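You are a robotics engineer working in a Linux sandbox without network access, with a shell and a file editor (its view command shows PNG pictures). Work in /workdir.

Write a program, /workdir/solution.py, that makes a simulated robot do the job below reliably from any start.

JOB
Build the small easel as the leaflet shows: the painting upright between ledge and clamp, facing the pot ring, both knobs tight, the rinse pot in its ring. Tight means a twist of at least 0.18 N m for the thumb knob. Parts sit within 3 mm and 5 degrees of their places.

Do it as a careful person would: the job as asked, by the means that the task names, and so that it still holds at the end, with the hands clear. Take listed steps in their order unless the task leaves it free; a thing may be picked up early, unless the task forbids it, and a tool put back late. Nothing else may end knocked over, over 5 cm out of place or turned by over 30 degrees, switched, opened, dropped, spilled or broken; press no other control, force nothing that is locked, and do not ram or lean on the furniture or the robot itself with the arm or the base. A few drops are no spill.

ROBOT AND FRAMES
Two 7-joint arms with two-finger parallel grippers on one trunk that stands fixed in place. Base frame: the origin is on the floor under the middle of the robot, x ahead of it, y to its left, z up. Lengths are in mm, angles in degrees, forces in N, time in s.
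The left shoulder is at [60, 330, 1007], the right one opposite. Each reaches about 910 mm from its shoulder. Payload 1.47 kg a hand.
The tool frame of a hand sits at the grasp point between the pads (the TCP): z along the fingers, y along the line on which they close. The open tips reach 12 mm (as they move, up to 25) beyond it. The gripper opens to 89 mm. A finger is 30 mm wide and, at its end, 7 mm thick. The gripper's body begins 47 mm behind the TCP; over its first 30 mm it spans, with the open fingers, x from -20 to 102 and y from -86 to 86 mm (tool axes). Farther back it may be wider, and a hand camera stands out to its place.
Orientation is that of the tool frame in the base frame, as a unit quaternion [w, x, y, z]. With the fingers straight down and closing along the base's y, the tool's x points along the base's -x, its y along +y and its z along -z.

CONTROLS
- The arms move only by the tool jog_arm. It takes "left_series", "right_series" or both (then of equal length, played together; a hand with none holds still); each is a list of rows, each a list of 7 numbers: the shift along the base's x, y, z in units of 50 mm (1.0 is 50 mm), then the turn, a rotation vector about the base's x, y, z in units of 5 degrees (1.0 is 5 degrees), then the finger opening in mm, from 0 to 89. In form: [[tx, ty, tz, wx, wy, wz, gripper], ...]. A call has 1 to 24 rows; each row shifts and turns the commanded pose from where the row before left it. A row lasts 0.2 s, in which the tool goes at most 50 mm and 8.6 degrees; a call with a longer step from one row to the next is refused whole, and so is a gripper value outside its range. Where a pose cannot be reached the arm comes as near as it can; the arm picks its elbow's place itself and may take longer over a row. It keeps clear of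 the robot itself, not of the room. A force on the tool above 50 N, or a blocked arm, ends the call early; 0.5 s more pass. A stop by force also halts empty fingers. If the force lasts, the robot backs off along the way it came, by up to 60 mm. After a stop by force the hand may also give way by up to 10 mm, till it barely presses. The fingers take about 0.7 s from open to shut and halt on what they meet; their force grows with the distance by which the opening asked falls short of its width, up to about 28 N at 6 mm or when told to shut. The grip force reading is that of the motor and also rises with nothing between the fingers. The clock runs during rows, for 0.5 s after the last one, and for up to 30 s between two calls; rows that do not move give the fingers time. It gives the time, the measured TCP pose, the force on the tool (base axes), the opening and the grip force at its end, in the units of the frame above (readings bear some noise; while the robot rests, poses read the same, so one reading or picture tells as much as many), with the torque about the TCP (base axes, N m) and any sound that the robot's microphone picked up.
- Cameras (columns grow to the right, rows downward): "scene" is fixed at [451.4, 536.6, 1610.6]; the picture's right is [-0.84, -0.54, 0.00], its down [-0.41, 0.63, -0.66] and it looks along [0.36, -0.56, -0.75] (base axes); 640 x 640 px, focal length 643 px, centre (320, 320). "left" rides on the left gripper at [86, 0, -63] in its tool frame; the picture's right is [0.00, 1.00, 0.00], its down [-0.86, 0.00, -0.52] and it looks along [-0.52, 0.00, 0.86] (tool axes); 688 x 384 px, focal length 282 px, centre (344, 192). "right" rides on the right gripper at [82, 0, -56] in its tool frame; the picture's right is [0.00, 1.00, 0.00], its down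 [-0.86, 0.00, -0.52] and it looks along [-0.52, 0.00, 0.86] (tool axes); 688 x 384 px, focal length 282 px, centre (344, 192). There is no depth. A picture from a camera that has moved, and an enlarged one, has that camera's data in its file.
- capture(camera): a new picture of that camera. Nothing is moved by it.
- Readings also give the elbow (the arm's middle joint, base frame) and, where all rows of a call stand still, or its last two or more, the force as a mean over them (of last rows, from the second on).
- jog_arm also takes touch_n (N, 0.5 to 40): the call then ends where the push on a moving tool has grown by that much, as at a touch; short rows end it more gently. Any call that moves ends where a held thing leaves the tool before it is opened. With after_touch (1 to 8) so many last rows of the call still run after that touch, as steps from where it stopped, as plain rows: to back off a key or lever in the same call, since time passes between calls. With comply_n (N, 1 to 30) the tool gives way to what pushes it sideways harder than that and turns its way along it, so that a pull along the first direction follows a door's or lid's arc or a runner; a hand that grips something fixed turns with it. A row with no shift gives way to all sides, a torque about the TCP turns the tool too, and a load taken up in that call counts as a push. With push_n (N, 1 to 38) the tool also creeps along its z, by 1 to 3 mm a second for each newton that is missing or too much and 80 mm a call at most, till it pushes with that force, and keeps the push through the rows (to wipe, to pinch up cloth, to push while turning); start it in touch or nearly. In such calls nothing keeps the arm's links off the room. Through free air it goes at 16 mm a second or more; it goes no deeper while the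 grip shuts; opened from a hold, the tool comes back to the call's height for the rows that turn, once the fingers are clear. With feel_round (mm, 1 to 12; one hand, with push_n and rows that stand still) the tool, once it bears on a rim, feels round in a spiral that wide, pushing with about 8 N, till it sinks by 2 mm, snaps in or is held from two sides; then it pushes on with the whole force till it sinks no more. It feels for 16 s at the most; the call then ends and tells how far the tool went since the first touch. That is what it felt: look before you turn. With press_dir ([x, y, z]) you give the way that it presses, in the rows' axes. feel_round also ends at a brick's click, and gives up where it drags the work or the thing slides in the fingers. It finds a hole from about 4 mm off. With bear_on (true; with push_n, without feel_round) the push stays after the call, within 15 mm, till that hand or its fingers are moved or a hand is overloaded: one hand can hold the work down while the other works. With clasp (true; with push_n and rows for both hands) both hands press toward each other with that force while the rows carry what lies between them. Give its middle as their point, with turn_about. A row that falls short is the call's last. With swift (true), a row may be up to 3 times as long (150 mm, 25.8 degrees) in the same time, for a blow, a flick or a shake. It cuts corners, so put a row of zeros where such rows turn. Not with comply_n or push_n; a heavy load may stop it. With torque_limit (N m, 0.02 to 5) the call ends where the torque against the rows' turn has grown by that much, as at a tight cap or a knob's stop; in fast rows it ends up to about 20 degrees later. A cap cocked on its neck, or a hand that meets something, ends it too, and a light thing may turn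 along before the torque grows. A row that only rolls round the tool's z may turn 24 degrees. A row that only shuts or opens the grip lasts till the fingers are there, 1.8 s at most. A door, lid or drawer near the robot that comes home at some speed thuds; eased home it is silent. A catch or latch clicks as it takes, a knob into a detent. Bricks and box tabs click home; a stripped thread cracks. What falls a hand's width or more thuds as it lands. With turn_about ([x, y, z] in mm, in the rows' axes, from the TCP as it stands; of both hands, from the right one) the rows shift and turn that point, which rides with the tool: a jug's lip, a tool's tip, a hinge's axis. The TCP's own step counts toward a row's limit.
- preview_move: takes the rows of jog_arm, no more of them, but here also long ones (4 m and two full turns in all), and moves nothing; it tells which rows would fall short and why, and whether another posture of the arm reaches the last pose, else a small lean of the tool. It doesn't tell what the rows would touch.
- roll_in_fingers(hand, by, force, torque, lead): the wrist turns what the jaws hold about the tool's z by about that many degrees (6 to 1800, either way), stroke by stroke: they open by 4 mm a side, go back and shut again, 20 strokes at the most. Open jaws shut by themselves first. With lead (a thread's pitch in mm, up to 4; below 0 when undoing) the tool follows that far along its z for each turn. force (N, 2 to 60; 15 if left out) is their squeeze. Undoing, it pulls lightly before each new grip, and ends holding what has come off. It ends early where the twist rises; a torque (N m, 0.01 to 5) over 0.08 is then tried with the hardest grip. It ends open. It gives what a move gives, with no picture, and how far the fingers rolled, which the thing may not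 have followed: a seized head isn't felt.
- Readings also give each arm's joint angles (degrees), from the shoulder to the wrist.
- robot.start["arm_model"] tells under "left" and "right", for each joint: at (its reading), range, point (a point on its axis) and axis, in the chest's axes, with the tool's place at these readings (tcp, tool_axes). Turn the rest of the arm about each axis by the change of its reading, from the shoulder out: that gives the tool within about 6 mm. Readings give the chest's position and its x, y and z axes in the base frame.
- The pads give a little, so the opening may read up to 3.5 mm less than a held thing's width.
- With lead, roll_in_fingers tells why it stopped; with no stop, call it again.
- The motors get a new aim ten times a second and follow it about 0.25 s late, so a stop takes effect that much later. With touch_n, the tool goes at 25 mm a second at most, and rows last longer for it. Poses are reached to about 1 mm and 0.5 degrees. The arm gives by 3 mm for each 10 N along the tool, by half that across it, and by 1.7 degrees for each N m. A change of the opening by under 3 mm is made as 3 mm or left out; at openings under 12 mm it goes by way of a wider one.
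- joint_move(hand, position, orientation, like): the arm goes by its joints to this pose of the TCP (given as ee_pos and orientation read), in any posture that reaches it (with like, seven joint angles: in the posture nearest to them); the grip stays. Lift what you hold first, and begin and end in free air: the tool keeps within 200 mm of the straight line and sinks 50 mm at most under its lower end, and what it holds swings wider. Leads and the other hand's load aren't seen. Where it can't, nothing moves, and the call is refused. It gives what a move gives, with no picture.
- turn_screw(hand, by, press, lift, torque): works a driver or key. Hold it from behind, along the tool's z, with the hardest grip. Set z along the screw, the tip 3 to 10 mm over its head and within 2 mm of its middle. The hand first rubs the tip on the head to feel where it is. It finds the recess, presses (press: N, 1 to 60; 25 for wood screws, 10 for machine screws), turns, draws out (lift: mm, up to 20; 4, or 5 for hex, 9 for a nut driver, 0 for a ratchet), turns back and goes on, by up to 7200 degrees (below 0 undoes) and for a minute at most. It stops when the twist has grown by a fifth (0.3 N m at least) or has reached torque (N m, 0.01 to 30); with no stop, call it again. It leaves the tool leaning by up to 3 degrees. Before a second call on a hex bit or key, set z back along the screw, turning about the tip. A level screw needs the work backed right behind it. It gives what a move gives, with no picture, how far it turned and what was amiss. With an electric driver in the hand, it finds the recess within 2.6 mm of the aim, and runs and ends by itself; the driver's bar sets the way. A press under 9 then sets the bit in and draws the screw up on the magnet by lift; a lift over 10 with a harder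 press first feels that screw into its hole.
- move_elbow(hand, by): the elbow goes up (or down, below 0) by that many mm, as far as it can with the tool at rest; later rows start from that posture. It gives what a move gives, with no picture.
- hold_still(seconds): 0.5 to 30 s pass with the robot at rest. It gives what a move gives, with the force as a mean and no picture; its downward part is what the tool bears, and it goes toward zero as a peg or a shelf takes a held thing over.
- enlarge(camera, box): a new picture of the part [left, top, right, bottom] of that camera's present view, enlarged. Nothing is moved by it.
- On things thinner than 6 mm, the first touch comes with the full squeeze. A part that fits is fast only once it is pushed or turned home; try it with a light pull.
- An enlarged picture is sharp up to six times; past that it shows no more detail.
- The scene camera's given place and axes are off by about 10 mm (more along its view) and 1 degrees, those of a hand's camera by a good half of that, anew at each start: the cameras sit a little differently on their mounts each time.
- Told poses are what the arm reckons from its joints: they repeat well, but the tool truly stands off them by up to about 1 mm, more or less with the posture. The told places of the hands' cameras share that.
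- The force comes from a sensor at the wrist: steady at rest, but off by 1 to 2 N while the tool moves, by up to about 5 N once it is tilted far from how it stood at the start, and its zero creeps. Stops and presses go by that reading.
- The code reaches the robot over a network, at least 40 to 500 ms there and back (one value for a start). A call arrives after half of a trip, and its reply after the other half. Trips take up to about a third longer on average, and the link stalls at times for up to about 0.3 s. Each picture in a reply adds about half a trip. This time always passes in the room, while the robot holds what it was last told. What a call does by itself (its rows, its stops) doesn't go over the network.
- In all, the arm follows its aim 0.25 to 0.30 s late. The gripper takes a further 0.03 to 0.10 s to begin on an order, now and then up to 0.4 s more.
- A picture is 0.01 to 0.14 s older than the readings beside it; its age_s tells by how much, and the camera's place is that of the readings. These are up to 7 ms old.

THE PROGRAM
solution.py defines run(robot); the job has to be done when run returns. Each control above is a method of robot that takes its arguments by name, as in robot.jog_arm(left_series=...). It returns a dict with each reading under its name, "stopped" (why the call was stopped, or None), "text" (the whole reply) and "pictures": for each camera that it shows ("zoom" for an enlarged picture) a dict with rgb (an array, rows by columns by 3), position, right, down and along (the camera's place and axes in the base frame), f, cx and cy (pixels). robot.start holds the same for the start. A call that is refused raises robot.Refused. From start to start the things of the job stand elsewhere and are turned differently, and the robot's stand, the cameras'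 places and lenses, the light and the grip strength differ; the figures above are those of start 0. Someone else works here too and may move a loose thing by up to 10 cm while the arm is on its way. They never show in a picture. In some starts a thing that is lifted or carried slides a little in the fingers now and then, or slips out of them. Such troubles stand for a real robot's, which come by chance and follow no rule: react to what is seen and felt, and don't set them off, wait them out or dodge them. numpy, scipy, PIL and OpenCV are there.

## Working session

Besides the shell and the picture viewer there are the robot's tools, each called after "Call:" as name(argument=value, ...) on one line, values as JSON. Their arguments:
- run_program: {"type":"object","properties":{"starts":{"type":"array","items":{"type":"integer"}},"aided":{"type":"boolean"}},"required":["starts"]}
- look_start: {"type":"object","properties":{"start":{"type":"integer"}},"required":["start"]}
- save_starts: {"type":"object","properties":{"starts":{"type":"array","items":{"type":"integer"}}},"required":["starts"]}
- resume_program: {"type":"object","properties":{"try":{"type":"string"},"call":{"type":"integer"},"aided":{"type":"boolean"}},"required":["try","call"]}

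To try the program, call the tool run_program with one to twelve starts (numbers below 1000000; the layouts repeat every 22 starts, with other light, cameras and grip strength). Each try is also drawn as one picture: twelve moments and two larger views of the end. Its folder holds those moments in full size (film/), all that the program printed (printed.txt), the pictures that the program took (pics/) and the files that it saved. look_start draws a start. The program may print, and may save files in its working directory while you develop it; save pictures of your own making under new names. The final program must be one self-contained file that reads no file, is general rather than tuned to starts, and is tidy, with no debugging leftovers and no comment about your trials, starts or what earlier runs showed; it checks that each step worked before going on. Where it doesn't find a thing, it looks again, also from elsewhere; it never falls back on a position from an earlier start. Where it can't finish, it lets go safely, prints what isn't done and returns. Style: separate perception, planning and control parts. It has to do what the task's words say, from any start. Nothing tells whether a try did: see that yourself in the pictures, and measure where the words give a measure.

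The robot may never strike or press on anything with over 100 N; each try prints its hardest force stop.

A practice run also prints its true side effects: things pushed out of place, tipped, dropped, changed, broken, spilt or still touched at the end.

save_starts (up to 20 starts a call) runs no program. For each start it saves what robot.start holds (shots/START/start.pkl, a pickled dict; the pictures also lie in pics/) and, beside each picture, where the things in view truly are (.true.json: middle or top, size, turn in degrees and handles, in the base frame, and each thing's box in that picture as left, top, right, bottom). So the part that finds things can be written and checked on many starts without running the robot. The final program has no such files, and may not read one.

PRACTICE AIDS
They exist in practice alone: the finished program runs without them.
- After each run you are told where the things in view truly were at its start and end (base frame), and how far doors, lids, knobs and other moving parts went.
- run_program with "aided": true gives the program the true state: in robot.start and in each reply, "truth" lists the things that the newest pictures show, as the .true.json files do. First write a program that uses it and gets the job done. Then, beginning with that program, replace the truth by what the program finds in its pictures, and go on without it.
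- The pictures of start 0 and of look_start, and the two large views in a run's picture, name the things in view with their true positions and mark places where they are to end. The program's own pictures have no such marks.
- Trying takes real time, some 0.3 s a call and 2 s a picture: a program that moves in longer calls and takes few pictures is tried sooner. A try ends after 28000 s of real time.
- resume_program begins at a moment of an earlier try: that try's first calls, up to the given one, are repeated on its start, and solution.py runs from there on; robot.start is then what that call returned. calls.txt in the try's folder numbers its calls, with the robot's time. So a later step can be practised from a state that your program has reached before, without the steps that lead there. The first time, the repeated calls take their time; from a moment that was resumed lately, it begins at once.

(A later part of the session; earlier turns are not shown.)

View /workdir/runs/018_start3/film.png

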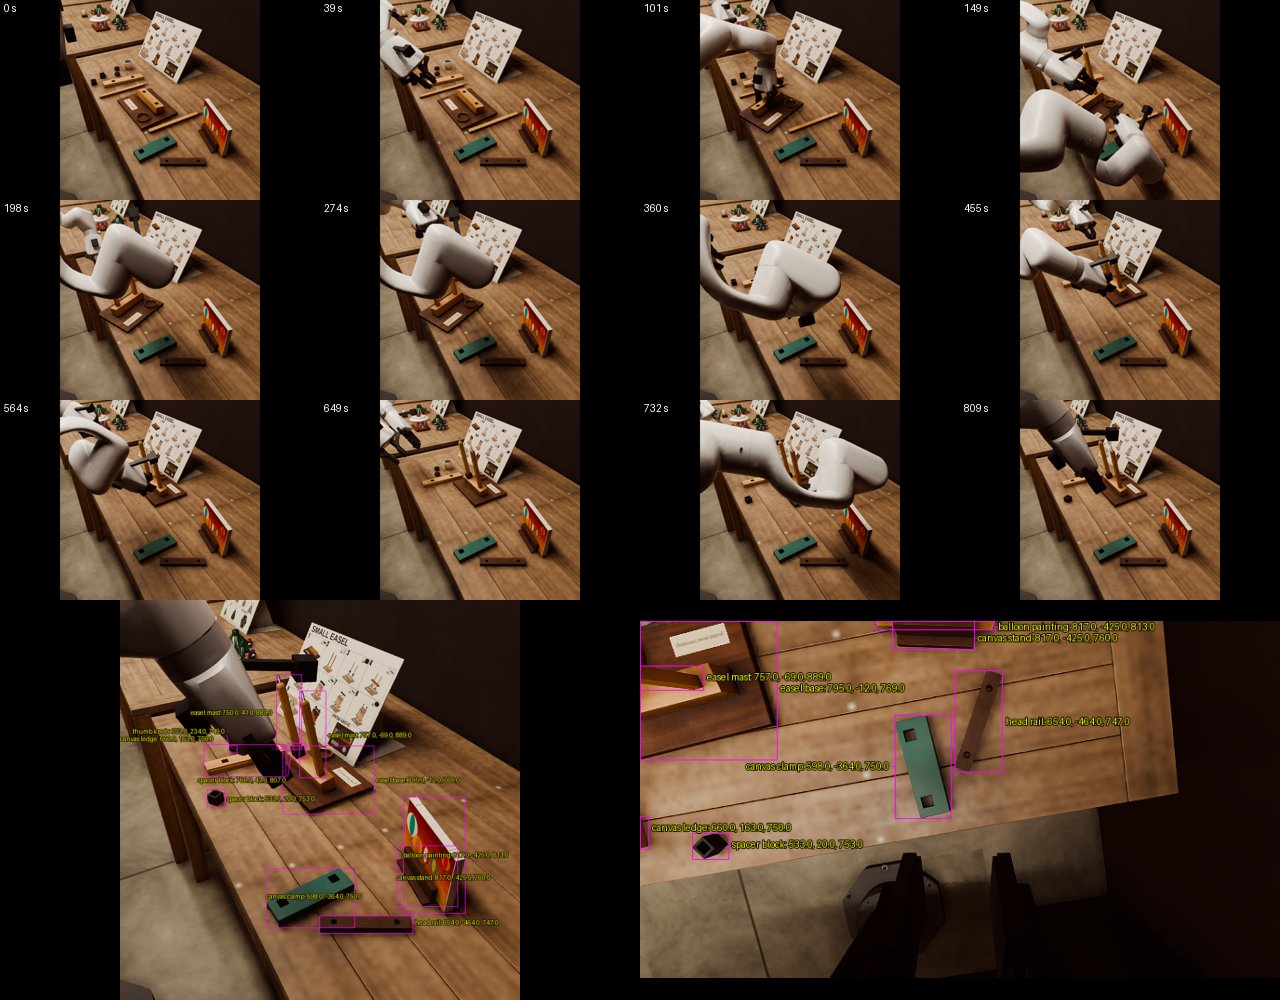

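```bash
cd /workdir/runs; awk '/== mount spacer 0 call 87/{f=1} f{print} /== recover spacer 0 call 147/{exit}' 018_start3/log.txt | grep -vE "capture|enlarge" | cut -c1-330
```

```text
== mount spacer 0 call 87 t=187
# next_move left [572.4 252.8 753. ] cost 1.8 table False hook None toolz [-0.02, -0.61, -0.79] -> [0.31, -0.68, -0.66] cpu 0.9
  88 joint r [ -43.   11.   26.  108.   73.   91. -117.] dq2 t=192 p [581.2, -259.7, 1123.0] F [0.2, -0.6, -0.2] g 30.0  
  89 joint l [  3.  15.  -6. 111.   8.  10.  10.] dq1 t=196 p [734.3, 362.2, 1013.7] F [-1.4, 0.2, 0.8] g 30.0  
  90 joint l [ -9.  25.   3. 113.  44.  58.  53.] dq1 t=198 p [572.6, 267.5, 827.2] F [1.0, -0.7, 0.1] g 30.0  
  91 jog_a l (1, [0.0, 0.0, 0.0, 0.0, 0.0, 0.0, 50.0])   t=199 p [572.8, 267.7, 827.6] F [0.6, -0.4, 0.3] g 50.0  
# before_pick spacer [571.8 249.2 753.2] err [-0.2 -2.8  0.2] yaw 87.9/-92.0 tilt 0.1/0 cpu 0.8
  94 jog_a l (4, [-0.4, -3.4, -54.7, -0.2, 0.0, -0.3, 50.0]) touch_n=8   t=204 p [572.4, 264.2, 773.0] F [1.0, -0.2, 0.4] g 50.0  
# between_fingers True spa:1.00/34 cpu 0.0
  96 jog_a l (1, [0.0, 0.0, 0.0, 0.0, 0.0, 0.0, 0.0])   t=207 p [572.3, 264.3, 773.1] F [1.1, -0.3, -0.1] g 28.4  
  97 jog_a l (6, [0.1, 0.0, 54.8, 0.2, -0.2, -0.3, 0.0])   t=209 p [571.9, 264.6, 827.3] F [0.9, -0.4, -0.4] g 28.4  
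  98 joint l [ 13.   8.  10. 101.  46.  41. 110.] dq1 t=211 p [618.0, 2.1, 1109.1] F [0.4, -0.4, 0.6] g 28.0  
  99 joint l [ 13.  10.  11. 104.  50.  37. 105.] dq0 t=213 p [617.9, 2.3, 1069.0] F [1.3, -0.1, 0.3] g 28.0  
# before_placing spacer [ 623.4   -9.7 1050.9] err [-0.6  3.3 -0.1] yaw 114.4/-66.0 tilt 6.5/11 | bas:0.92/149 mas:0.87/156 mas:0.86/165 spa:0.70/82 cpu 0.5
  103 jog_a l (2, [1.0, -5.8, 0.7, -4.0, -1.7, 0.2, 0.0])   t=216 p [618.9, -2.5, 1069.7] F [0.7, -0.2, 0.8] g 28.0  
# before_placing spacer [ 625.   -15.8 1053.4] err [-1.   3.2  0.4] yaw 115.0/-65.0 tilt 9.6/15 | bas:0.92/149 mas:0.91/147 mas:0.82/161 spa:0.65/95 cpu 0.5
  107 jog_a l (1, [-0.4, -0.3, -1.3, -1.2, -0.6, -0.4, 0.0])   t=220 p [618.6, -3.5, 1068.0] F [0.1, -0.3, 0.8] g 28.0  
  108 jog_a l (3, [1.1, -2.1, -15.3, 0.2, -0.2, 0.3, 0.0])   t=222 p [619.1, -5.3, 1051.7] F [0.5, -0.1, 0.7] g 28.0  
  109 jog_a l (13, [20.0, -41.8, -235.6, -0.0, 0.3, -0.4, 0.0]) touch_n=6.0   t=225 p [621.7, -11.0, 1025.2] F [0.3, -0.2, 1.1] g 28.0 STOP stopped in row 3 (left hand): the force on the tool changed by as much as was asked; the commanded pose now li 
# lower height 205.0 lateral [-0.5  0.2] cpu 0.0
  110 jog_a l (8, [-3.2, 8.2, 43.2, -0.0, 0.4, -0.3, 0.0])   t=227 p [618.8, -1.8, 1067.3] F [0.3, -0.3, 0.3] g 28.0  
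# before_placing spacer [ 624.9  -15.7 1052.7] err [-1.1  3.3  0.7] yaw 114.5/-66.0 tilt 10.8/16 | bas:0.92/149 mas:0.91/146 mas:0.81/159 spa:0.64/97 cpu 0.5
  114 jog_a l (1, [-0.7, -1.1, 0.0, 0.1, -0.4, 0.1, 0.0])   t=231 p [618.3, -3.5, 1067.9] F [0.7, -0.2, 0.4] g 28.0  
  115 jog_a l (3, [1.1, -2.1, -16.3, -0.3, -0.2, 0.2, 0.0])   t=232 p [618.7, -5.8, 1051.3] F [0.5, -0.2, 0.4] g 28.0  
  116 jog_a l (13, [20.2, -41.1, -236.3, -0.1, 0.3, 0.1, 0.0]) touch_n=6.0   t=236 p [623.3, -13.9, 1004.1] F [0.2, 0.1, -0.1] g 28.0 STOP stopped in row 4 (left hand): the force on the tool changed by as much as was asked; the commanded pose now li 
# lower height 184.6 lateral [-0.  -0.3] cpu 0.0
  117 jog_a l (10, [-5.2, 11.0, 63.2, -0.2, 0.5, -0.4, 0.0])   t=239 p [617.6, -2.5, 1068.7] F [0.3, -0.6, 0.5] g 28.0  
# before_placing spacer [ 623.7  -17.1 1053.4] err [-1.3  1.9  1.4] yaw 114.5/-66.0 tilt 12.0/16 | bas:0.96/148 mas:0.85/146 mas:0.87/159 spa:0.71/82 cpu 0.5
  121 jog_a l (1, [2.4, 1.1, -0.5, 1.1, 0.2, 0.2, 0.0])   t=242 p [620.6, -1.7, 1068.1] F [0.0, -0.4, 0.3] g 28.0  
  122 jog_a l (3, [0.6, -2.5, -15.6, -0.0, 0.1, 0.3, 0.0])   t=244 p [620.9, -4.1, 1052.1] F [0.6, -0.1, 0.7] g 28.0  
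  123 jog_a l (13, [18.6, -41.9, -236.3, -0.2, 0.2, -0.3, 0.0]) touch_n=6.0   t=247 p [624.8, -12.8, 1001.1] F [0.1, 0.3, -0.5] g 28.0 STOP stopped in row 4 (left hand): the force on the tool changed by as much as was asked; the commanded pose now li 
# lower height 180.7 lateral [ 0.7 -0.1] cpu 0.0
  124 jog_a l (8, [0.0, 0.0, 0.0, 0.0, 0.0, 0.0, 0.0]) push_n=8 feel_round=4   t=259 p [622.2, -15.9, 989.9] F [0.6, -0.2, -1.2] g 28.0 STOP stopped in row 8 (left hand): it sank and bears again, or is held from two sides; the commanded pose is now th ['the left tool went since the first touch: [-4.3, -2.8, -10.6]']
  125 jog_a l (9, [17.3, -30.1, -174.1, -0.2, 0.2, -0.0, 0.0]) touch_n=10   t=264 p [633.2, -32.6, 887.5] F [-0.2, 0.9, -0.8] g 28.0 STOP stopped in row 7 (left hand): the force on the tool changed by as much as was asked; the commanded pose now li 
# lower height 65.2 lateral [0.9 0.4] cpu 0.0
  126 jog_a l (24, [-13.2, 31.2, 180.7, 0.0, 0.1, 0.1, 0.0])   t=270 p [618.3, -1.9, 1069.9] F [0.8, -0.3, 0.1] g 28.0  
# before_placing spacer [ 624.4  -15.9 1053.8] err [-0.6  2.1 -0.2] yaw 114.8/-65.0 tilt 9.2/14 | bas:0.95/147 mas:0.86/146 mas:0.37/160 spa:0.73/98 cpu 0.5
  130 jog_a l (1, [-2.2, 5.0, -2.4, -2.2, -1.5, -0.1, 0.0])   t=274 p [616.5, 2.5, 1067.3] F [0.4, -0.2, 0.6] g 28.0  
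# before_placing spacer [ 623.3  -13.1 1052.4] err [-0.7  0.9  0.4] yaw 114.7/-66.0 tilt 12.4/16 | bas:0.90/147 mas:0.83/147 mas:0.35/161 spa:0.75/98 cpu 0.5
  134 jog_a l (1, [-2.3, 3.8, -1.0, 0.1, -0.1, -0.1, 0.0])   t=277 p [613.8, 6.2, 1066.1] F [0.2, -0.2, 0.4] g 28.0  
# before_placing spacer [ 620.4   -9.6 1051.5] err [-0.6  0.4  0.5] yaw 114.6/-66.0 tilt 12.6/16 | bas:0.94/147 mas:0.86/149 mas:0.34/161 spa:0.69/98 cpu 0.5
  138 jog_a l (1, [-2.4, 0.6, -0.3, 0.2, -0.7, -0.1, 0.0])   t=281 p [611.6, 7.1, 1066.0] F [0.6, -0.3, 0.1] g 28.0  
  139 jog_a l (3, [1.5, -3.4, -15.8, 0.1, -0.0, -0.1, 0.0])   t=282 p [613.3, 4.1, 1054.1] F [-0.4, 1.3, 6.0] g 28.0  
  140 jog_a l (13, [24.6, -47.4, -238.9, 0.1, 0.2, -0.1, 0.0]) touch_n=6.0   t=286 p [617.6, -5.6, 1004.7] F [0.5, -0.8, -1.2] g 28.0 STOP stopped in row 3 (left hand): the force on the tool changed by as much as was asked; the commanded pose now li 
# lower height 186.2 lateral [0.3 0.1] cpu 0.0
  141 jog_a l (8, [0.0, 0.0, 0.0, 0.0, 0.0, 0.0, 0.0]) push_n=8 feel_round=4   t=289 p [619.4, -5.4, 998.3] F [0.4, -0.4, 0.3] g 28.0 STOP stopped in row 8 (left hand): it sank and bears again, or is held from two sides; the commanded pose is now th ['the left tool went since the first touch: [0.2, -0.1, -6.4]']
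  142 jog_a l (10, [18.5, -37.9, -183.1, -0.2, 0.6, 0.2, 0.0]) touch_n=10   t=291 p [620.0, -6.0, 995.2] F [0.5, -0.8, -2.7] g 28.0 STOP stopped in row 1 (left hand): the force on the tool changed by as much as was asked; the commanded pose now li 
# lower height 176.8 lateral [ 0.6 -1.8] cpu 0.0
  143 jog_a l (10, [-8.6, 12.8, 70.6, -0.1, 0.6, 0.1, 0.0])   t=294 p [611.1, 7.6, 1068.0] F [0.2, -0.2, -6.8] g 28.0  
!! Trouble: the spacer does not go into its place
== recover spacer 0 call 143 t=294
== find_missing None call 143 t=294
# find_missing [] cpu 0.0
== mount spacer 0 call 143 t=294
  REFUSED joint_move [ 21.8  15.1  18.7 107.  117.3 -26.4  77.5] [600.7  82.2 986. ] it found no way there; nothing moved
  144 joint l [ 26.   8.  -0. 117. 112.   6.  80.] dq7 t=298 p [634.3, 98.6, 1002.8] F [-1.1, -1.2, -1.4] g 28.4  
  REFUSED joint_move [ 53.5  43.1   4.   96.3 113.8 -49.3 122.5] [518.9  16.5 826. ] it found no way there; nothing moved
  145 joint l [ 35.  12.  10. 112. 115. -33.  98.] dq2 t=300 p [565.8, 83.4, 996.5] F [2.8, -2.0, 2.0] g 28.0  
  146 joint l [ 53.  43.   4.  96. 114. -49. 122.] dq13 t=302 p [545.2, 35.2, 911.8] F [-0.5, 1.5, 3.6] g 28.4 STOP stopped (left hand): the force on the tool passed its limit at 56 N (the readings are from after the stop); th ['stops so far: 1, the hardest at 56 N']
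!! Trouble: the left arm was stopped: stopped (left hand): the force on the tool passed its limit at 56 N (the readings are from after the stop); the commanded pose is now the measured one
== recover spacer 0 call 146 t=302
== find_missing None call 146 t=302
# find_missing [] cpu 0.0
== mount spacer 0 call 146 t=302
  147 joint l [ 51.  34.   6. 114.  96. -39. 130.] dq7 t=304 p [538.3, 32.1, 895.7] F [0.1, 0.9, -3.1] g 0.0 STOP stopped (left hand): the force on the tool passed its limit at 52 N (the readings are from after the stop); th ['stops so far: 2, the hardest at 56 N']
!! Trouble: the spacer slipped out of the left hand
== recover spacer 0 call 147 t=304
```

```bash
cd /workdir/runs; grep -E "^(#|!!|==|END|  REF)" 018_start5/log.txt | cut -c1-260 | tail -n +18
```

```text
== place_base call 24 t=35
# before_pick base [ 686.4 -102.1  768.6] err [ 0.4 -1.1 -0.4] yaw -109.3/-109.0 tilt 0.2/0 cpu 1.0
# between_fingers True bas:0.86/146 cpu 0.0
# lower height 0.3 lateral [-0.1 -0.5] cpu 0.0
# place_base True base [605.1 -93.1 768.6] err [ 0.1 -1.1 -0.4] yaw 30.5/30.0 tilt 0.3/0 cpu 2.9
== mount mast 0 call 41 t=93
# next_move left [698.5  70.9 747.9] cost 2.2 table False hook None toolz [0.13, -0.0, -0.99] -> [0.84, 0.52, 0.13] cpu 0.8
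# before_pick mast [698.2  71.1 748. ] err [-0.8  0.1  0. ] yaw -91.9/-92.0 tilt 89.9/90 cpu 0.8
# between_fingers True mas:1.00/36 cpu 0.0
# before_placing mast [625.9 -18.3 949.2] err [-0.1 -0.3  0.2] yaw 30.3/-59.0 tilt 11.0/11 | bas:0.94/401 mas:0.94/141 cpu 0.7
# lower height 1.1 lateral [0.8 0.1] cpu 0.0
# after_placing True mast [632.4 -28.  889.3] err [ 0.4 -1.   0.3] yaw 30.4/-60.0 tilt 10.9/11 | bas:0.90/469 mas:0.89/322 | misfit 0.08 [ 0.4 -0.2 -0.   0.1  0.2  0.1] cpu 0.1
== mount mast 1 call 64 t=127
# next_move right [ 665.3 -289.2  747.7] cost 1.9 table False hook None toolz [-0.0, -0.0, -1.0] -> [-0.5, 0.85, -0.19] cpu 0.3
# before_pick mast [ 665.1 -289.7  747.6] err [-0.9 -1.7 -0.4] yaw -81.4/-81.0 tilt 89.9/90 cpu 1.0
# between_fingers True mas:1.00/38 cpu 0.0
# before_placing mast [530.7 -74.2 949.7] err [-0.3 -1.2  0.7] yaw 120.5/31.0 tilt 10.4/11 | bas:0.98/395 mas:0.93/200 mas:0.95/125 cpu 0.6
# lower height 0.5 lateral [0.5 0.1] cpu 0.0
# after_placing True mast [537.  -83.6 888.9] err [-0.  -0.6 -0.1] yaw 30.1/30.0 tilt 10.9/11 | bas:0.96/469 mas:0.97/210 mas:0.95/247 | misfit 0.09 [ 0.4  0.   0.1  0.1  0.2 -0.3] cpu 0.2
== mount spacer 0 call 89 t=165
# next_move left [596.6 235.7 752.4] cost 1.8 table False hook None toolz [-0.03, -0.61, -0.79] -> [0.38, -0.65, -0.66] cpu 0.7
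# before_pick spacer [597.6 234.7 752.4] err [ 0.6 -1.3 -0.6] yaw -3.7/-93.0 tilt 0.1/0 cpu 0.8
# between_fingers True spa:1.00/34 cpu 0.0
# before_placing spacer [ 616.2    0.2 1051.5] err [0.2 0.2 0.5] yaw 30.3/-60.0 tilt 8.7/11 | bas:0.96/237 mas:0.81/228 mas:0.87/299 spa:0.80/89 cpu 0.7
# lower height 164.2 lateral [ 1.  -0.2] cpu 0.0
# before_placing spacer [ 616.7    0.1 1052.2] err [-0.3  1.1  0.2] yaw 30.4/-60.0 tilt 10.1/13 | bas:0.97/228 mas:0.75/202 mas:0.86/298 spa:0.68/91 cpu 0.6
# lower height 177.3 lateral [ 0.4 -0. ] cpu 0.0
# before_placing spacer [ 616.6    1.7 1052.2] err [0.6 1.7 0.2] yaw 30.4/-60.0 tilt 11.2/14 | bas:0.96/226 mas:0.75/182 mas:0.86/296 spa:0.79/90 cpu 0.7
# lower height 180.2 lateral [ 1. -0.] cpu 0.0
# lower height 2.2 lateral [0.5 1.7] cpu 0.0
# after_placing True spacer [641.1 -40.6 807.8] err [1.1 0.4 0.8] yaw 29.7/-60.0 tilt 9.7/10 | bas:0.92/339 mas:0.85/111 mas:0.99/160 spa:0.85/185 | misfit 0.52 [ 0.4  0.3  0.7  1.4 -1.9 -1. ] cpu 0.2
== mount spacer 1 call 128 t=236
# next_move left [564.  295.4 753.2] cost 1.9 table False hook None toolz [-0.52, -0.32, -0.79] -> [0.6, 0.18, -0.78] cpu 0.5
# before_pick spacer [564.7 294.5 752.9] err [ 0.7 -0.5 -0.1] yaw 32.4/-57.0 tilt 0.0/0 cpu 0.8
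# between_fingers True spa:0.90/34 cpu 0.0
# before_placing spacer [ 520.8  -55.5 1051.6] err [-0.2  0.5  0.6] yaw -149.5/121.0 tilt 10.8/11 | bas:0.94/317 mas:0.82/315 mas:0.91/282 spa:0.94/109 spa:0.86/121 cpu 0.7
# lower height 1.7 lateral [0.8 0.9] cpu 0.0
# after_placing True spacer [545.1 -96.7 806.9] err [ 0.1  0.3 -0.1] yaw 28.9/120.0 tilt 9.6/10 | bas:0.94/489 mas:0.94/158 mas:0.98/131 spa:0.96/94 spa:0.89/229 | misfit 0.47 [-0.3 -0.6  0.4  1.4 -1.  -1.6] cpu 0.2
== mount ledge 0 call 150 t=274
# next_move left [647.1 141.1 750. ] cost 9.3 table False hook None toolz [0.5, 0.03, -0.87] -> [0.51, 0.11, -0.85] cpu 0.6
# before_pick ledge [647.  142.  750.5] err [-0.   1.   0.5] yaw 3.1/3.0 tilt 0.2/0 cpu 1.0
# between_fingers True led:0.86/94 cpu 0.0
# before_placing ledge [ 574.1  -34.6 1049.3] err [0.1 0.4 0.3] yaw 30.0/30.0 tilt 10.5/11 | bas:0.93/425 mas:0.85/303 mas:0.82/249 spa:0.84/164 spa:0.97/113 led:0.87/317 cpu 0.9
# lower height 0.3 lateral [ 1.3 -1.5] cpu 0.0
# after_placing True ledge [595.1 -70.4 831. ] err [ 0.1  0.6 -1. ] yaw 30.9/31.0 tilt 9.2/10 | bas:0.87/364 led:0.93/382 mas:0.83/218 mas:0.99/160 spa:0.59/38 spa:0.73/32 | misfit 0.36 [ 0.6  0.3  0.   1.6 -0.7  0.4] cpu 0.2
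== mount painting 0 call 173 t=313
# next_move right [ 786.4 -481.   812.7] cost 3.6 table False hook 44 toolz [0.17, -0.14, -0.98] -> [0.2, -0.1, -0.98] cpu 7.0
# before_pick painting [ 785.3 -478.9  812.9] err [-0.7 -0.9 -0.1] yaw -93.5/-93.0 tilt 0.4/90 cpu 0.9
# between_fingers True pai:1.00/44 cpu 0.0
# before_placing painting [603.1 -84.5 937.8] err [ 0.1 -1.5  0.8] yaw 30.3/30.0 tilt 11.6/79 | bas:0.95/309 led:0.98/349 mas:0.95/178 mas:0.93/251 spa:0.92/56 spa:0.92/57 pai:0.81/154 cpu 0.9
# lower height 1.6 lateral [1.5 0.1] cpu 0.0
# after_placing True painting [593.5 -69.5 900.9] err [ 0.5 -2.5 -0.1] yaw 30.5/30.0 tilt 11.5/79 | bas:0.94/356 led:0.96/290 pai:0.96/228 mas:0.92/199 mas:0.91/219 spa:0.88/56 spa:0.84/56 | misfit 0.33 [ 0.   0.8  0.6 -0.6 -0.8 -0.1] cpu 0.2
== mount clamp 0 call 197 t=357
# next_move right [ 602.2 -360.   749.2] cost 1.3 table False hook None toolz [-0.0, -0.0, -1.0] -> [0.08, -0.17, -0.98] cpu 0.3
# before_pick clamp [ 601.3 -360.3  749.2] err [-0.7 -1.3 -0.8] yaw -1.9/-2.0 tilt 0.0/0 cpu 0.8
# between_fingers True cla:0.89/110 cpu 0.0
# before_placing clamp [ 576.6  -34.4 1050.4] err [-0.4 -1.4  0.4] yaw 30.5/31.0 tilt 11.2/11 | bas:0.85/120 led:0.98/149 pai:0.89/165 mas:0.90/208 mas:0.85/199 spa:0.90/39 spa:0.93/15 cla:0.94/313 cpu 0.8
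# lower height -6.6 lateral [-0.2  0.3] cpu 0.0
# after_placing True clamp [583.8 -49.2 966.7] err [-0.2 -1.2  0.7] yaw 30.3/30.0 tilt 19.4/19 | bas:0.78/147 cla:0.97/312 led:0.98/126 pai:0.81/105 mas:0.79/193 mas:0.88/250 spa:0.94/39 spa:0.86/14 | misfit 1.69 [ 0.8 -0.3  0.1 -8.4 -0.5 -0.3] cpu 0.2
== adjust <<run_path>.Thing object at 0x7fc68bc5b7e0> call 221 t=389
# lower height -8.6 lateral [-0.7  0.2] cpu 0.0
# after_placing True clamp [582.4 -48.5 965.9] err [ 0.4  0.5 -0.1] yaw 30.4/30.0 tilt 18.7/19 | bas:0.96/295 cla:0.94/319 led:0.94/252 pai:0.89/145 mas:0.85/201 mas:0.91/221 spa:0.92/41 spa:0.86/38 | misfit 1.56 [ 0.3 -0.1 -0.1 -7.8 -0.3 -0.3] cpu 0.3
# adjust clamp cpu 1.1
== adjust <<run_path>.Thing object at 0x7fc68bc5b7e0> call 236 t=416
# lower height -4.3 lateral [ 0.1 -0.5] cpu 0.0
# after_placing True clamp [581.5 -48.8 965.9] err [ 0.5  0.2 -0.1] yaw 30.4/30.0 tilt 18.7/19 | bas:0.96/293 cla:0.98/324 led:0.94/253 pai:0.86/145 mas:0.82/202 mas:0.91/228 spa:0.81/42 spa:0.88/38 | misfit 1.56 [-0.5 -0.1 -0.  -7.8 -0.3 -0.2] cpu 0.3
# adjust clamp cpu 1.1
== mount rail 0 call 250 t=434
# next_move right [ 641.3 -454.2  746.6] cost 1.7 table False hook None toolz [-0.0, 0.0, -1.0] -> [0.09, -0.17, -0.98] cpu 0.3
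# before_pick rail [ 640.2 -454.3  746.6] err [-0.8 -1.3 -0.4] yaw -18.2/-18.0 tilt 0.1/0 cpu 0.7
# between_fingers True rai:0.81/78 cpu 0.0
# before_placing rail [ 570.7  -29.8 1045.6] err [-0.3 -1.8 -0.4] yaw 31.0/31.0 tilt 11.8/11 | bas:0.85/212 cla:0.98/286 led:0.95/192 pai:0.96/132 mas:0.86/178 mas:0.90/191 spa:0.83/35 spa:0.66/42 rai:0.96/240 cpu 0.9
# lower height -0.3 lateral [0.3 0.4] cpu 0.0
# after_placing True rail [ 574.5  -36.6 1002.2] err [ 0.5 -1.6  0.2] yaw 30.4/30.0 tilt 11.5/11 | bas:0.91/144 cla:0.94/266 led:0.96/121 pai:0.90/121 mas:0.88/101 rai:0.94/287 mas:0.85/113 spa:0.84/14 spa:0.65/15 | misfit 0.34 [ 0.2  1.   0.2 -0.6 -0.3 -0.1] 
== mount knob 0 call 274 t=467
# next_move left [653.8 309.6 749. ] cost 1.5 table False hook None toolz [0.0, 0.0, -1.0] -> [0.09, -0.17, -0.98] cpu 1.5
# before_pick knob [653.9 309.7 748.9] err [-0.1 -0.3 -0.1] yaw 1.1/-101.0 tilt 0.0/0 cpu 0.7
# between_fingers True kno:0.67/54 cpu 0.0
# before_placing knob [ 618.8   -1.8 1047.3] err [0.8 0.2 0.3] yaw -59.6/-161.0 tilt 11.1/11 | bas:0.92/246 cla:0.90/212 led:0.95/186 pai:0.93/153 mas:0.92/74 rai:0.89/246 mas:0.90/116 spa:0.78/25 spa:0.84/25 kno:0.66/67 cpu 1.0
# lower height 8.2 lateral [ 0.2 -0.2] cpu 0.0
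# lower height 5.2 lateral [-0.8  0.2] cpu 0.0
# feel_for_stud True cpu 0.0
# tighten True cpu 0.2
# after_placing True knob [ 620.7   -4.2 1017.1] err [-0.3  0.8  0.1] yaw 30.1/169.0 tilt 11.3/11 | bas:0.95/190 cla:0.91/207 led:0.98/123 pai:0.89/96 mas:0.92/65 rai:0.93/208 mas:0.98/42 spa:0.93/25 spa:0.88/25 kno:0.73/161 | misfit 0.35 [ 0.   0.1  0.  -0.  
== mount knob 1 call 304 t=658
# next_move left [655.1 215.  748.8] cost 1.5 table False hook None toolz [0.0, 0.0, -1.0] -> [0.09, -0.17, -0.98] cpu 0.6
# before_pick knob [655.3 214.9 748.7] err [ 0.3 -0.1 -0.3] yaw -7.5/-101.0 tilt 0.0/0 cpu 0.7
# between_fingers True kno:0.61/54 cpu 0.0
# before_placing knob [ 523.9  -54.8 1048.9] err [0.9 0.2 0.9] yaw -59.7/-153.0 tilt 11.6/10 | bas:0.97/191 cla:0.90/240 led:0.94/123 pai:0.90/114 mas:0.80/97 rai:0.89/238 mas:1.00/38 spa:0.92/25 spa:0.85/25 kno:0.67/118 kno:0.60/98 cpu 0.9
# before_placing knob [ 524.4  -55.6 1047.3] err [1.4 0.4 0.3] yaw -59.2/-153.0 tilt 10.8/11 | bas:0.97/174 cla:0.90/239 led:0.98/123 pai:0.93/115 mas:0.84/95 rai:0.89/233 mas:0.99/38 spa:0.88/25 spa:0.84/25 kno:0.68/110 kno:0.65/97 cpu 0.8
# lower height 9.7 lateral [0.9 0.5] cpu 0.0
# lower height 9.8 lateral [ 0.1 -0.2] cpu 0.0
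# lower height 9.6 lateral [-0.1  0.3] cpu 0.0
# lower height 9.7 lateral [ 0.1 -0.2] cpu 0.0
# lower height 9.6 lateral [-0.3  0.2] cpu 0.0
# lower height 9.7 lateral [ 0.1 -0. ] cpu 0.0
# lower height 9.9 lateral [ 0.5 -0.3] cpu 0.0
# lower height 7.4 lateral [-0.2  0.2] cpu 0.0
# feel_for_stud True cpu 0.1
# tighten True cpu 0.2
# after_placing True knob [ 526.1  -60.6 1017.6] err [ 0.1  0.4 -0.4] yaw 30.3/-42.0 tilt 10.2/11 | bas:0.97/244 cla:0.95/288 led:0.89/218 pai:0.88/157 mas:0.96/42 rai:0.94/240 mas:0.97/40 spa:0.89/25 kno:0.70/155 spa:0.85/25 kno:0.71/159 | misfit 0.31 [0.1 0.
== mount pot 0 call 350 t=892
# next_move left [769.  273.7 764.7] cost 0.9 table True hook None toolz [0.38, -0.05, -0.92] -> [0.38, 0.04, -0.92] cpu 5.3
# before_pick pot [769.  273.8 764.6] err [-0.  -0.2 -0.4] yaw -7.6/-60.0 tilt 0.0/0 cpu 0.6
# between_fingers True pot:0.97/78 cpu 0.0
# lower height 0.1 lateral [ 0.8 -0.3] cpu 0.0
== mount pot 0 call 365 t=922
# next_move right [532.  40. 765.] cost 1.5 table False hook None toolz [0.38, 0.04, -0.92] -> [0.1, 0.37, -0.93] cpu 2.0
# before_pick pot [533.1  38.6 765. ] err [ 0.1 -1.4 -0. ] yaw 5.5/-46.0 tilt 0.0/0 cpu 0.6
# between_fingers True pot:0.82/79 cpu 0.0
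# before_placing pot [ 693.9 -103.7  819.5] err [-0.1 -0.7 -0.5] yaw 75.1/23.0 tilt 0.5/0 | bas:0.89/170 cla:0.96/98 led:0.95/241 pai:0.89/162 mas:0.99/40 rai:0.94/71 mas:0.98/62 spa:0.75/35 kno:0.44/22 spa:0.90/25 kno:0.75/56 pot:0.91/167 cpu 0.9
# lower height -0.6 lateral [ 0.5 -0.1] cpu 0.0
# after_placing True pot [ 694.  -104.9  780.7] err [ 0.  -1.9 -0.3] yaw 33.4/24.0 tilt 0.0/0 | bas:0.82/188 cla:0.95/98 led:0.95/220 pai:0.92/134 mas:1.00/38 rai:0.95/72 pot:0.84/174 mas:1.00/44 spa:0.92/25 kno:0.81/21 spa:0.91/25 kno:0.77/56 | misfit 0.20 [ 
# last_look [] | bas:0.87/235 cla:0.87/325 led:0.88/266 pai:0.80/235 mas:0.92/72 rai:0.85/250 pot:0.77/147 mas:0.83/64 spa:0.66/35 kno:0.76/153 spa:0.60/15 kno:0.78/156
#    clamp [581.9 -49.6 966.3] err [-0.1 -0.6  0.3] yaw 30.3/30.0 tilt 19.0/19 misfit 1.66
#    ledge [593.1 -72.5 831.2] err [-0.9 -0.5 -0.8] yaw 30.4/30.0 tilt 9.1/9 misfit 0.33
#    painting [592.8 -68.1 903.6] err [-0.2  1.9  2.6] yaw 31.0/30.0 tilt 9.8/81 misfit 1.13
#    mast [537.  -83.7 889.2] err [-1.  -0.7 -0.8] yaw 30.2/31.0 tilt 10.5/11 misfit 0.20
#    rail [ 573.8  -37.  1002.7] err [-0.2 -1.   0.7] yaw 30.6/31.0 tilt 11.7/11 misfit 0.21
#    pot [ 694.2 -104.5  780.7] err [ 0.2 -1.5 -0.3] yaw 32.9/24.0 tilt 2.0/0 misfit 0.39
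#    mast [631.9 -28.1 889.1] err [-0.1 -1.1  0.1] yaw 30.1/-59.0 tilt 10.2/11 misfit 0.18
#    spacer [639.7 -43.4 806.7] err [-0.3 -2.4 -0.3] yaw 28.3/-60.0 tilt 9.9/10 misfit 0.51
#    knob [ 525.6  -62.1 1018.2] err [-0.4 -1.1  0.2] yaw 30.7/-42.0 tilt 10.4/11 misfit 0.20
#    spacer [543.7 -99.1 807.8] err [-1.3 -2.1  0.8] yaw 27.7/120.0 tilt 10.7/10 misfit 0.68
#    knob [ 620.4   -7.4 1017. ] err [ 0.4 -1.4 -0. ] yaw 30.5/169.0 tilt 8.0/11 misfit 0.57 cpu 0.7
== mount mast 0 call 396 t=968
== mount mast 1 call 396 t=968
== mount spacer 0 call 396 t=968
== mount spacer 1 call 396 t=968
== mount ledge 0 call 396 t=968
== mount painting 0 call 396 t=968
== adjust <<run_path>.Thing object at 0x7fc68bc5ba80> call 396 t=968
# adjust painting cpu 0.3
== adjust <<run_path>.Thing object at 0x7fc68bc5ba80> call 396 t=968
# adjust painting cpu 0.2
== mount clamp 0 call 396 t=968
== adjust <<run_path>.Thing object at 0x7fc68bc5b7e0> call 396 t=968
# adjust clamp cpu 0.2
== adjust <<run_path>.Thing object at 0x7fc68bc5b7e0> call 396 t=968
# adjust clamp cpu 0.2
== mount rail 0 call 396 t=968
== mount knob 0 call 396 t=968
== mount knob 1 call 396 t=968
== mount pot 0 call 396 t=968
!! Not done: painting, clamp
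END t=977 cpu 113 mem 566
```

```bash
cd /workdir/runs; grep -E "^(#|!!|==|END|  REF)" 018_start12/log.txt | cut -c1-260 | tail -n +18 | grep -vE "between_fingers|before_pick"
```

```text
== place_base call 25 t=38
# place_base None base [664.5 -86.3 769. ] err [ 0.5 -0.3 -0. ] yaw -97.1/-97.0 tilt 0.1/0 cpu 2.9
== place_base call 38 t=88
# lower height 13.7 lateral [ 0.9 -1.1] cpu 0.0
# place_base True base [606.2 -88.9 769. ] err [-0.8  0.1 -0. ] yaw 24.7/25.0 tilt 0.2/0 cpu 2.7
== mount mast 0 call 53 t=113
# next_move left [702.5  78.6 748.3] cost 2.2 table False hook None toolz [0.13, 0.0, -0.99] -> [0.89, 0.44, 0.13] cpu 1.0
# before_placing mast [634.9 -17.2 950.6] err [-0.1 -1.2  0.6] yaw 24.3/-65.0 tilt 10.9/11 | bas:0.94/411 mas:0.92/122 cpu 0.7
# lower height 0.3 lateral [1.7 0.1] cpu 0.0
# after_placing True mast [638.9 -29.2 888.5] err [-0.1 -1.2 -0.5] yaw 24.8/-65.0 tilt 10.9/11 | bas:0.95/475 mas:0.92/306 | misfit 0.12 [ 0.2 -0.6 -0.1  0.2  0.1  0.1] cpu 0.1
== mount mast 1 call 76 t=149
# next_move right [ 659.4 -271.3  748.3] cost 2.0 table False hook None toolz [-0.0, -0.0, -1.0] -> [-0.41, 0.89, -0.19] cpu 0.4
  REFUSED joint_move [  -7.5   29.6    9.4  100.    62.5   98.1 -132.6] [517.1 -95.5 981.3] it found no way there; nothing moved
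# before_placing mast [532.8 -62.6 950.6] err [-0.2  0.4  0.6] yaw 114.6/25.0 tilt 10.8/11 | bas:0.92/161 mas:0.92/77 mas:0.95/63 cpu 0.6
# lower height 0.8 lateral [ 0.5 -0.4] cpu 0.0
# after_placing True mast [539.2 -73.8 889.1] err [0.2 0.2 0.1] yaw 24.6/25.0 tilt 11.0/11 | bas:0.95/269 mas:0.91/187 mas:0.89/206 | misfit 0.04 [-0.  -0.  -0.   0.1 -0.  -0.2] cpu 0.2
== mount spacer 0 call 101 t=188
# next_move left [524.6 188.9 753.2] cost 1.8 table False hook None toolz [-0.13, -0.59, -0.79] -> [0.31, -0.68, -0.66] cpu 0.9
# before_placing spacer [ 625.8    1.4 1051.9] err [-0.2  0.4  0.9] yaw 114.3/-66.0 tilt 8.9/11 | bas:0.97/248 mas:0.87/222 mas:0.90/296 spa:0.70/138 cpu 0.7
# lower height 2.0 lateral [ 0.4 -0.3] cpu 0.0
# after_placing True spacer [646.5 -42.2 808.1] err [ 0.5 -0.2  1.1] yaw 24.5/-65.0 tilt 9.2/10 | bas:0.95/432 mas:0.87/155 mas:1.00/90 spa:0.91/201 | misfit 0.43 [ 0.8  0.3  0.2  1.9 -0.9 -0.4] cpu 0.2
== mount spacer 1 call 124 t=229
# next_move right [571.3 276.2 753.3] cost 1.9 table False hook None toolz [0.59, 0.16, -0.79] -> [0.31, -0.68, -0.67] cpu 0.4
# before_placing spacer [ 526.2  -46.8 1053.3] err [-0.8  1.2  0.3] yaw -65.3/-156.0 tilt 11.2/11 | bas:0.98/270 mas:0.89/332 mas:0.93/283 spa:0.98/80 spa:0.71/111 cpu 0.8
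# lower height 1.2 lateral [-0.2 -0.5] cpu 0.0
# after_placing True spacer [545.4 -88.3 806.9] err [-0.6 -0.3 -0.1] yaw 23.5/-156.0 tilt 10.7/10 | bas:0.94/403 mas:0.93/135 mas:0.91/80 spa:0.83/169 spa:0.85/229 | misfit 0.24 [-0.1 -0.2  0.3  0.2  0.2 -1.2] cpu 0.2
== mount ledge 0 call 148 t=274
# next_move left [746.6 145.4 750.5] cost 5.4 table False hook None toolz [0.38, 0.02, -0.92] -> [0.42, -0.0, -0.91] cpu 0.6
# before_placing ledge [ 578.5  -31.  1048.6] err [0.5 0.  0.6] yaw 24.6/25.0 tilt 11.5/11 | bas:0.94/289 mas:0.90/286 mas:0.91/230 spa:0.93/176 spa:0.99/109 led:0.87/338 cpu 0.8
# lower height 0.6 lateral [-0.6  0.6] cpu 0.0
# after_placing True ledge [596.8 -69.  831.8] err [ 0.8 -1.  -0.2] yaw 24.7/25.0 tilt 9.7/10 | bas:0.93/304 led:0.93/305 mas:0.78/206 mas:0.99/75 spa:0.19/28 spa:0.79/10 | misfit 0.33 [-0.8  0.6 -0.1  1.2  0.1  0. ] cpu 0.2
== mount painting 0 call 172 t=317
# next_move right [ 832.9 -436.5  812.5] cost 6.7 table False hook None toolz [0.33, -0.62, -0.71] -> [0.7, 0.18, -0.69] cpu 0.5
# before_placing painting [601.6 -82.1 938.9] err [-0.4  1.9 -2.1] yaw 25.2/24.0 tilt 10.6/79 | bas:0.95/335 led:0.91/329 mas:0.89/190 mas:0.78/85 spa:0.54/38 spa:0.62/47 pai:0.68/190 cpu 0.9
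# lower height -0.4 lateral [-0.2 -0.9] cpu 0.0
# after_placing True painting [592.8 -65.2 898.5] err [-1.2  1.8 -2.5] yaw 25.2/24.0 tilt 12.1/78 | bas:0.94/382 pai:0.78/203 led:0.98/293 mas:0.88/168 mas:0.89/125 spa:0.57/38 spa:0.56/47 | misfit 0.80 [-1.6  1.3 -1.3 -1.2  0.1  0.5] cpu 0.3
== mount clamp 0 call 195 t=350
# next_move right [ 628.4 -348.6  749.8] cost 1.3 table False hook None toolz [0.0, 0.0, -1.0] -> [0.08, -0.17, -0.98] cpu 0.3
# before_placing clamp [ 578.8  -29.9 1048.5] err [-0.2  0.1  0.5] yaw 24.1/24.0 tilt 11.3/11 | bas:0.97/190 pai:0.81/201 led:0.97/156 mas:0.84/187 mas:0.94/172 spa:0.18/15 spa:0.35/20 cla:0.97/327 cpu 0.9
# lower height -0.7 lateral [-0.5  0.4] cpu 0.0
# after_placing True clamp [585.9 -45.  966.9] err [-0.1  0.   0.9] yaw 24.6/25.0 tilt 18.7/19 | bas:0.94/272 cla:0.97/336 pai:0.92/115 led:0.98/158 mas:0.94/186 mas:0.92/218 spa:0.14/15 spa:0.45/26 | misfit 1.57 [-0.2 -0.1 -0.1 -7.9  0.2 -0. ] cpu 0.3
== adjust <<run_path>.Thing object at 0x7effaebdf8c0> call 218 t=385
# lower height -0.6 lateral [-0.2 -0.6] cpu 0.0
# after_placing True clamp [585.4 -44.7 966.9] err [ 0.4 -0.7  0.9] yaw 24.7/25.0 tilt 11.6/12 | bas:0.94/350 cla:0.97/345 pai:0.96/117 led:0.95/239 mas:0.89/233 mas:0.94/220 spa:0.55/25 spa:0.21/15 | misfit 0.30 [-0.2  0.8  0.2 -0.7  0.  -0.1] cpu 0.3
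# adjust clamp cpu 1.2
== mount rail 0 call 233 t=413
# next_move right [ 617.6 -466.1  747. ] cost 1.8 table False hook None toolz [-0.0, -0.0, -1.0] -> [0.08, -0.17, -0.98] cpu 0.3
# before_placing rail [ 578.   -24.3 1044.2] err [-0.   0.7  0.2] yaw 24.0/24.0 tilt 11.7/11 | bas:0.97/333 cla:0.96/275 pai:0.65/120 led:0.97/229 mas:0.85/165 mas:0.92/161 spa:0.54/32 spa:0.53/26 rai:0.92/222 cpu 0.9
# before_placing rail [ 576.   -24.3 1045.5] err [0.  0.7 0.5] yaw 24.7/25.0 tilt 10.9/10 | bas:0.95/346 cla:0.97/276 pai:0.68/120 led:0.98/229 mas:0.86/165 mas:0.89/169 spa:0.51/32 spa:0.46/26 rai:0.93/220 cpu 0.9
# lower height -0.2 lateral [0.3 0.3] cpu 0.0
# after_placing True rail [ 579.9  -30.8 1002.1] err [-0.1  0.2  0.1] yaw 24.8/25.0 tilt 11.3/11 | bas:0.96/308 cla:0.92/283 pai:0.68/116 led:0.98/194 mas:0.83/94 rai:0.94/289 mas:0.87/97 spa:0.56/29 spa:0.48/26 | misfit 0.17 [-0.2  0.4 -0.2 -0.4 -0.   0.1] cp
== mount knob 0 call 260 t=451
# next_move left [641.5 236.2 749.3] cost 1.7 table False hook None toolz [-0.0, -0.0, -1.0] -> [0.08, -0.17, -0.98] cpu 1.9
# before_placing knob [ 627.2    0.6 1047.7] err [ 0.2 -0.4  0.7] yaw 25.1/-43.0 tilt 11.3/12 | bas:0.95/318 cla:1.00/133 pai:0.73/92 led:0.96/173 mas:0.78/18 rai:0.93/146 mas:0.82/64 spa:0.11/15 spa:0.18/15 kno:0.55/69 cpu 0.9
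# lower height 7.7 lateral [-0.  -0.5] cpu 0.0
# lower height 7.9 lateral [ 0.2 -0. ] cpu 0.0
# lower height 8.1 lateral [ 0.1 -0.4] cpu 0.0
# lower height 8.1 lateral [-0.  -0.1] cpu 0.0
# lower height 8.0 lateral [-0.3  0.4] cpu 0.0
# lower height 5.0 lateral [0.2 0.4] cpu 0.0
# feel_for_stud True cpu 0.1
# tighten True cpu 0.2
# after_placing True knob [ 631.1   -8.  1018.4] err [ 0.1 -1.   0.4] yaw 23.9/-73.0 tilt 13.3/10 | bas:0.95/281 cla:0.78/98 pai:0.95/37 led:0.98/92 mas:0.00/0 rai:0.90/92 mas:0.80/5 spa:0.23/15 kno:0.77/108 spa:0.15/15 | misfit 0.58 [-0.3 -1.  -0.7 -2.6  1.3 
== mount knob 1 call 296 t=654
# next_move left [600.9 144.1 749. ] cost 1.5 table False hook None toolz [-0.0, -0.0, -1.0] -> [0.08, -0.17, -0.98] cpu 0.7
# before_placing knob [ 529.3  -46.8 1049.4] err [0.3 0.2 1.4] yaw -65.4/-158.0 tilt 11.0/11 | bas:0.97/213 cla:0.84/265 pai:0.75/66 led:0.95/74 mas:0.65/64 rai:0.91/222 mas:0.83/10 spa:0.13/15 kno:0.79/120 spa:0.02/11 kno:0.56/73 cpu 1.0
# lower height 9.0 lateral [-0.  -0.5] cpu 0.0
# lower height 9.0 lateral [-0. -1.] cpu 0.0
# lower height 8.9 lateral [0.8 0.3] cpu 0.0
# lower height 8.9 lateral [-0.5 -0.1] cpu 0.0
# lower height 9.1 lateral [-0.1 -0.2] cpu 0.0
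# lower height 9.1 lateral [-0.4 -0.2] cpu 0.0
# lower height 8.9 lateral [ 0.1 -0.1] cpu 0.0
# lower height 8.8 lateral [ 0.3 -0.1] cpu 0.0
# lower height 9.1 lateral [0.5 0.1] cpu 0.0
# lower height 9.0 lateral [ 0.3 -0.5] cpu 0.0
# lower height 9.1 lateral [ 0.3 -0.5] cpu 0.0
# lower height 5.8 lateral [-0.4  0. ] cpu 0.0
# feel_for_stud True cpu 0.1
# tighten True cpu 0.2
# after_placing True knob [ 529.7  -53.1 1018. ] err [ 0.7 -1.1  1. ] yaw 24.6/169.0 tilt 12.0/11 | bas:0.94/303 cla:0.83/289 pai:0.94/62 led:0.95/134 mas:0.85/17 rai:0.92/209 mas:0.82/10 kno:0.68/164 spa:0.09/15 kno:0.66/120 spa:0.04/11 | misfit 0.51 [ 0.7  0
== mount pot 0 call 346 t=889
# next_move left [773.3 286.1 765.1] cost 0.9 table True hook None toolz [0.38, -0.02, -0.92] -> [0.38, 0.04, -0.92] cpu 5.3
# lower height 0.5 lateral [ 0.6 -0.3] cpu 0.0
== mount pot 0 call 360 t=919
# next_move right [532.  40. 765.] cost 1.4 table False hook None toolz [0.38, 0.04, -0.92] -> [0.13, 0.36, -0.93] cpu 2.1
# before_placing pot [ 693.4 -111.4  822. ] err [-0.6  0.6  1. ] yaw 69.6/-38.0 tilt 0.4/0 | bas:0.80/268 cla:0.00/0 pai:0.92/63 led:0.94/135 mas:0.00/0 rai:0.00/0 mas:0.99/22 kno:0.00/0 spa:0.75/32 kno:0.00/0 spa:0.00/0 pot:0.77/126 cpu 0.8
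# lower height -0.6 lateral [ 0.4 -0.7] cpu 0.0
# after_placing True pot [ 694.1 -109.8  782.1] err [0.1 0.2 1.1] yaw 23.1/-38.0 tilt 0.2/0 | bas:0.74/273 cla:0.00/0 pai:0.90/41 led:0.96/120 mas:0.00/0 pot:0.77/162 rai:0.00/0 mas:1.00/9 kno:0.00/0 spa:0.52/10 kno:0.00/0 spa:0.00/0 | misfit 0.40 [ 1.1 -0.5 -
# last_look [] | bas:0.88/325 cla:0.93/351 pai:0.94/231 led:0.94/305 mas:0.94/48 pot:0.96/189 rai:0.93/263 mas:0.91/49 kno:0.73/155 spa:0.94/38 kno:0.73/163 spa:0.53/37
#    clamp [586.5 -45.2 966.5] err [-0.5 -0.2  0.5] yaw 24.7/25.0 tilt 18.3/18 misfit 1.53
#    painting [593.6 -67.5 902.9] err [0.6 0.5 1.9] yaw 25.8/25.0 tilt 9.2/80 misfit 0.93
#    ledge [596.4 -68.3 832. ] err [-0.6 -0.3 -0. ] yaw 24.8/25.0 tilt 8.2/10 misfit 0.50
#    mast [538.9 -75.  889.4] err [-0.1 -1.   0.4] yaw 24.2/24.0 tilt 10.6/11 misfit 0.20
#    pot [ 694.6 -110.5  781.5] err [ 0.6 -0.5  0.5] yaw 22.9/-38.0 tilt 1.1/0 misfit 0.51
#    rail [ 578.8  -31.7 1002.3] err [-0.2 -0.7  0.3] yaw 24.7/25.0 tilt 11.2/11 misfit 0.49
#    mast [638.9 -28.8 889.6] err [-0.1 -0.8  0.6] yaw 24.5/-65.0 tilt 10.8/11 misfit 0.16
#    knob [ 528.8  -52.4 1017.8] err [-0.2 -0.4  0.8] yaw 24.7/169.0 tilt 11.7/11 misfit 0.41
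#    spacer [645.9 -39.6 812.5] err [-0.1  3.4  5.5] yaw 24.0/-65.0 tilt 9.0/10 misfit 1.98
#    knob [ 628.4   -6.7 1018.3] err [-0.6 -0.7  1.3] yaw 23.8/-72.0 tilt 13.7/11 misfit 0.60
#    spacer [545.3 -89.4 808.4] err [-0.7 -0.4  1.4] yaw 24.5/-155.0 tilt 10.1/10 misfit 0.41 cpu 0.7
== mount mast 0 call 391 t=966
== mount mast 1 call 391 t=966
== mount spacer 0 call 391 t=966
== adjust <<run_path>.Thing object at 0x7effaebdfd90> call 391 t=966
# adjust spacer cpu 0.1
== adjust <<run_path>.Thing object at 0x7effaebdfd90> call 391 t=966
# adjust spacer cpu 0.1
== mount spacer 1 call 391 t=966
== mount ledge 0 call 391 t=966
== mount painting 0 call 391 t=966
== adjust <<run_path>.Thing object at 0x7effaebdfa80> call 391 t=966
  REFUSED joint_move [ 86.8  34.4 -15.6  95.7 -72.3  86.6 137.8] [ 437.8 -126.6  988.2] it found no way there; nothing moved
  REFUSED joint_move [ 86.8  34.4 -15.6  95.7 -72.3  86.6 137.8] [ 437.8 -126.6  988.2] it found no way there; nothing moved
  REFUSED joint_move [ 86.8  34.4 -15.6  95.7 -72.3  86.6 137.8] [ 437.8 -126.6  988.2] it found no way there; nothing moved
  REFUSED joint_move [ 86.8  34.4 -15.6  95.7 -72.3  86.6 137.8] [ 437.8 -126.6  988.2] it found no way there; nothing moved
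  REFUSED joint_move [ 86.8  34.4 -15.6  95.7 -72.3  86.6 137.8] [ 437.8 -126.6  988.2] it found no way there; nothing moved
  REFUSED joint_move [ 86.8  34.4 -15.6  95.7 -72.3  86.6 137.8] [ 437.8 -126.6  988.2] it found no way there; nothing moved
!! Trouble: no free way for the left arm
== recover painting 0 call 400 t=987
== find_missing None call 400 t=987
# find_missing [] cpu 0.0
== mount painting 0 call 400 t=987
== adjust <<run_path>.Thing object at 0x7effaebdfa80> call 400 t=987
  REFUSED joint_move [ 86.8  34.4 -15.6  95.7 -72.3  86.6 137.8] [ 437.8 -126.6  988.2] it found no way there; nothing moved
  REFUSED joint_move [ 86.8  34.4 -15.6  95.7 -72.3  86.6 137.8] [ 437.8 -126.6  988.2] it found no way there; nothing moved
  REFUSED joint_move [ 86.8  34.4 -15.6  95.7 -72.3  86.6 137.8] [ 437.8 -126.6  988.2] it found no way there; nothing moved
  REFUSED joint_move [ 86.8  34.4 -15.6  95.7 -72.3  86.6 137.8] [ 437.8 -126.6  988.2] it found no way there; nothing moved
  REFUSED joint_move [ 86.7  33.3 -18.4  94.  -80.7  74.4 116.4] [ 463.2 -181.9 1016.9] it found no way there; nothing moved
  REFUSED joint_move [ 86.8  34.4 -15.6  95.7 -72.3  86.6 137.8] [ 437.8 -126.6  988.2] it found no way there; nothing moved
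# lower height 1.8 lateral [ 1.7 -1.3] cpu 0.0
# after_placing True painting [597.  -66.8 899.7] err [-0.   0.2 -1.3] yaw 25.6/25.0 tilt 10.7/79 | bas:0.89/297 cla:0.81/192 pai:0.91/107 led:0.89/206 mas:0.81/33 pot:0.90/189 rai:0.84/133 mas:0.80/5 kno:0.73/101 spa:0.17/12 kno:0.73/82 spa:0.13/18 | misfit 0
# adjust painting cpu 1.7
== mount clamp 0 call 420 t=1023
== adjust <<run_path>.Thing object at 0x7effaebdf8c0> call 420 t=1023
# adjust clamp cpu 0.1
== adjust <<run_path>.Thing object at 0x7effaebdf8c0> call 420 t=1023
# adjust clamp cpu 0.1
== mount rail 0 call 420 t=1023
== mount knob 0 call 420 t=1023
== mount knob 1 call 420 t=1023
== mount pot 0 call 420 t=1023
!! Not done: spacer, clamp
END t=1030 cpu 117 mem 599
```

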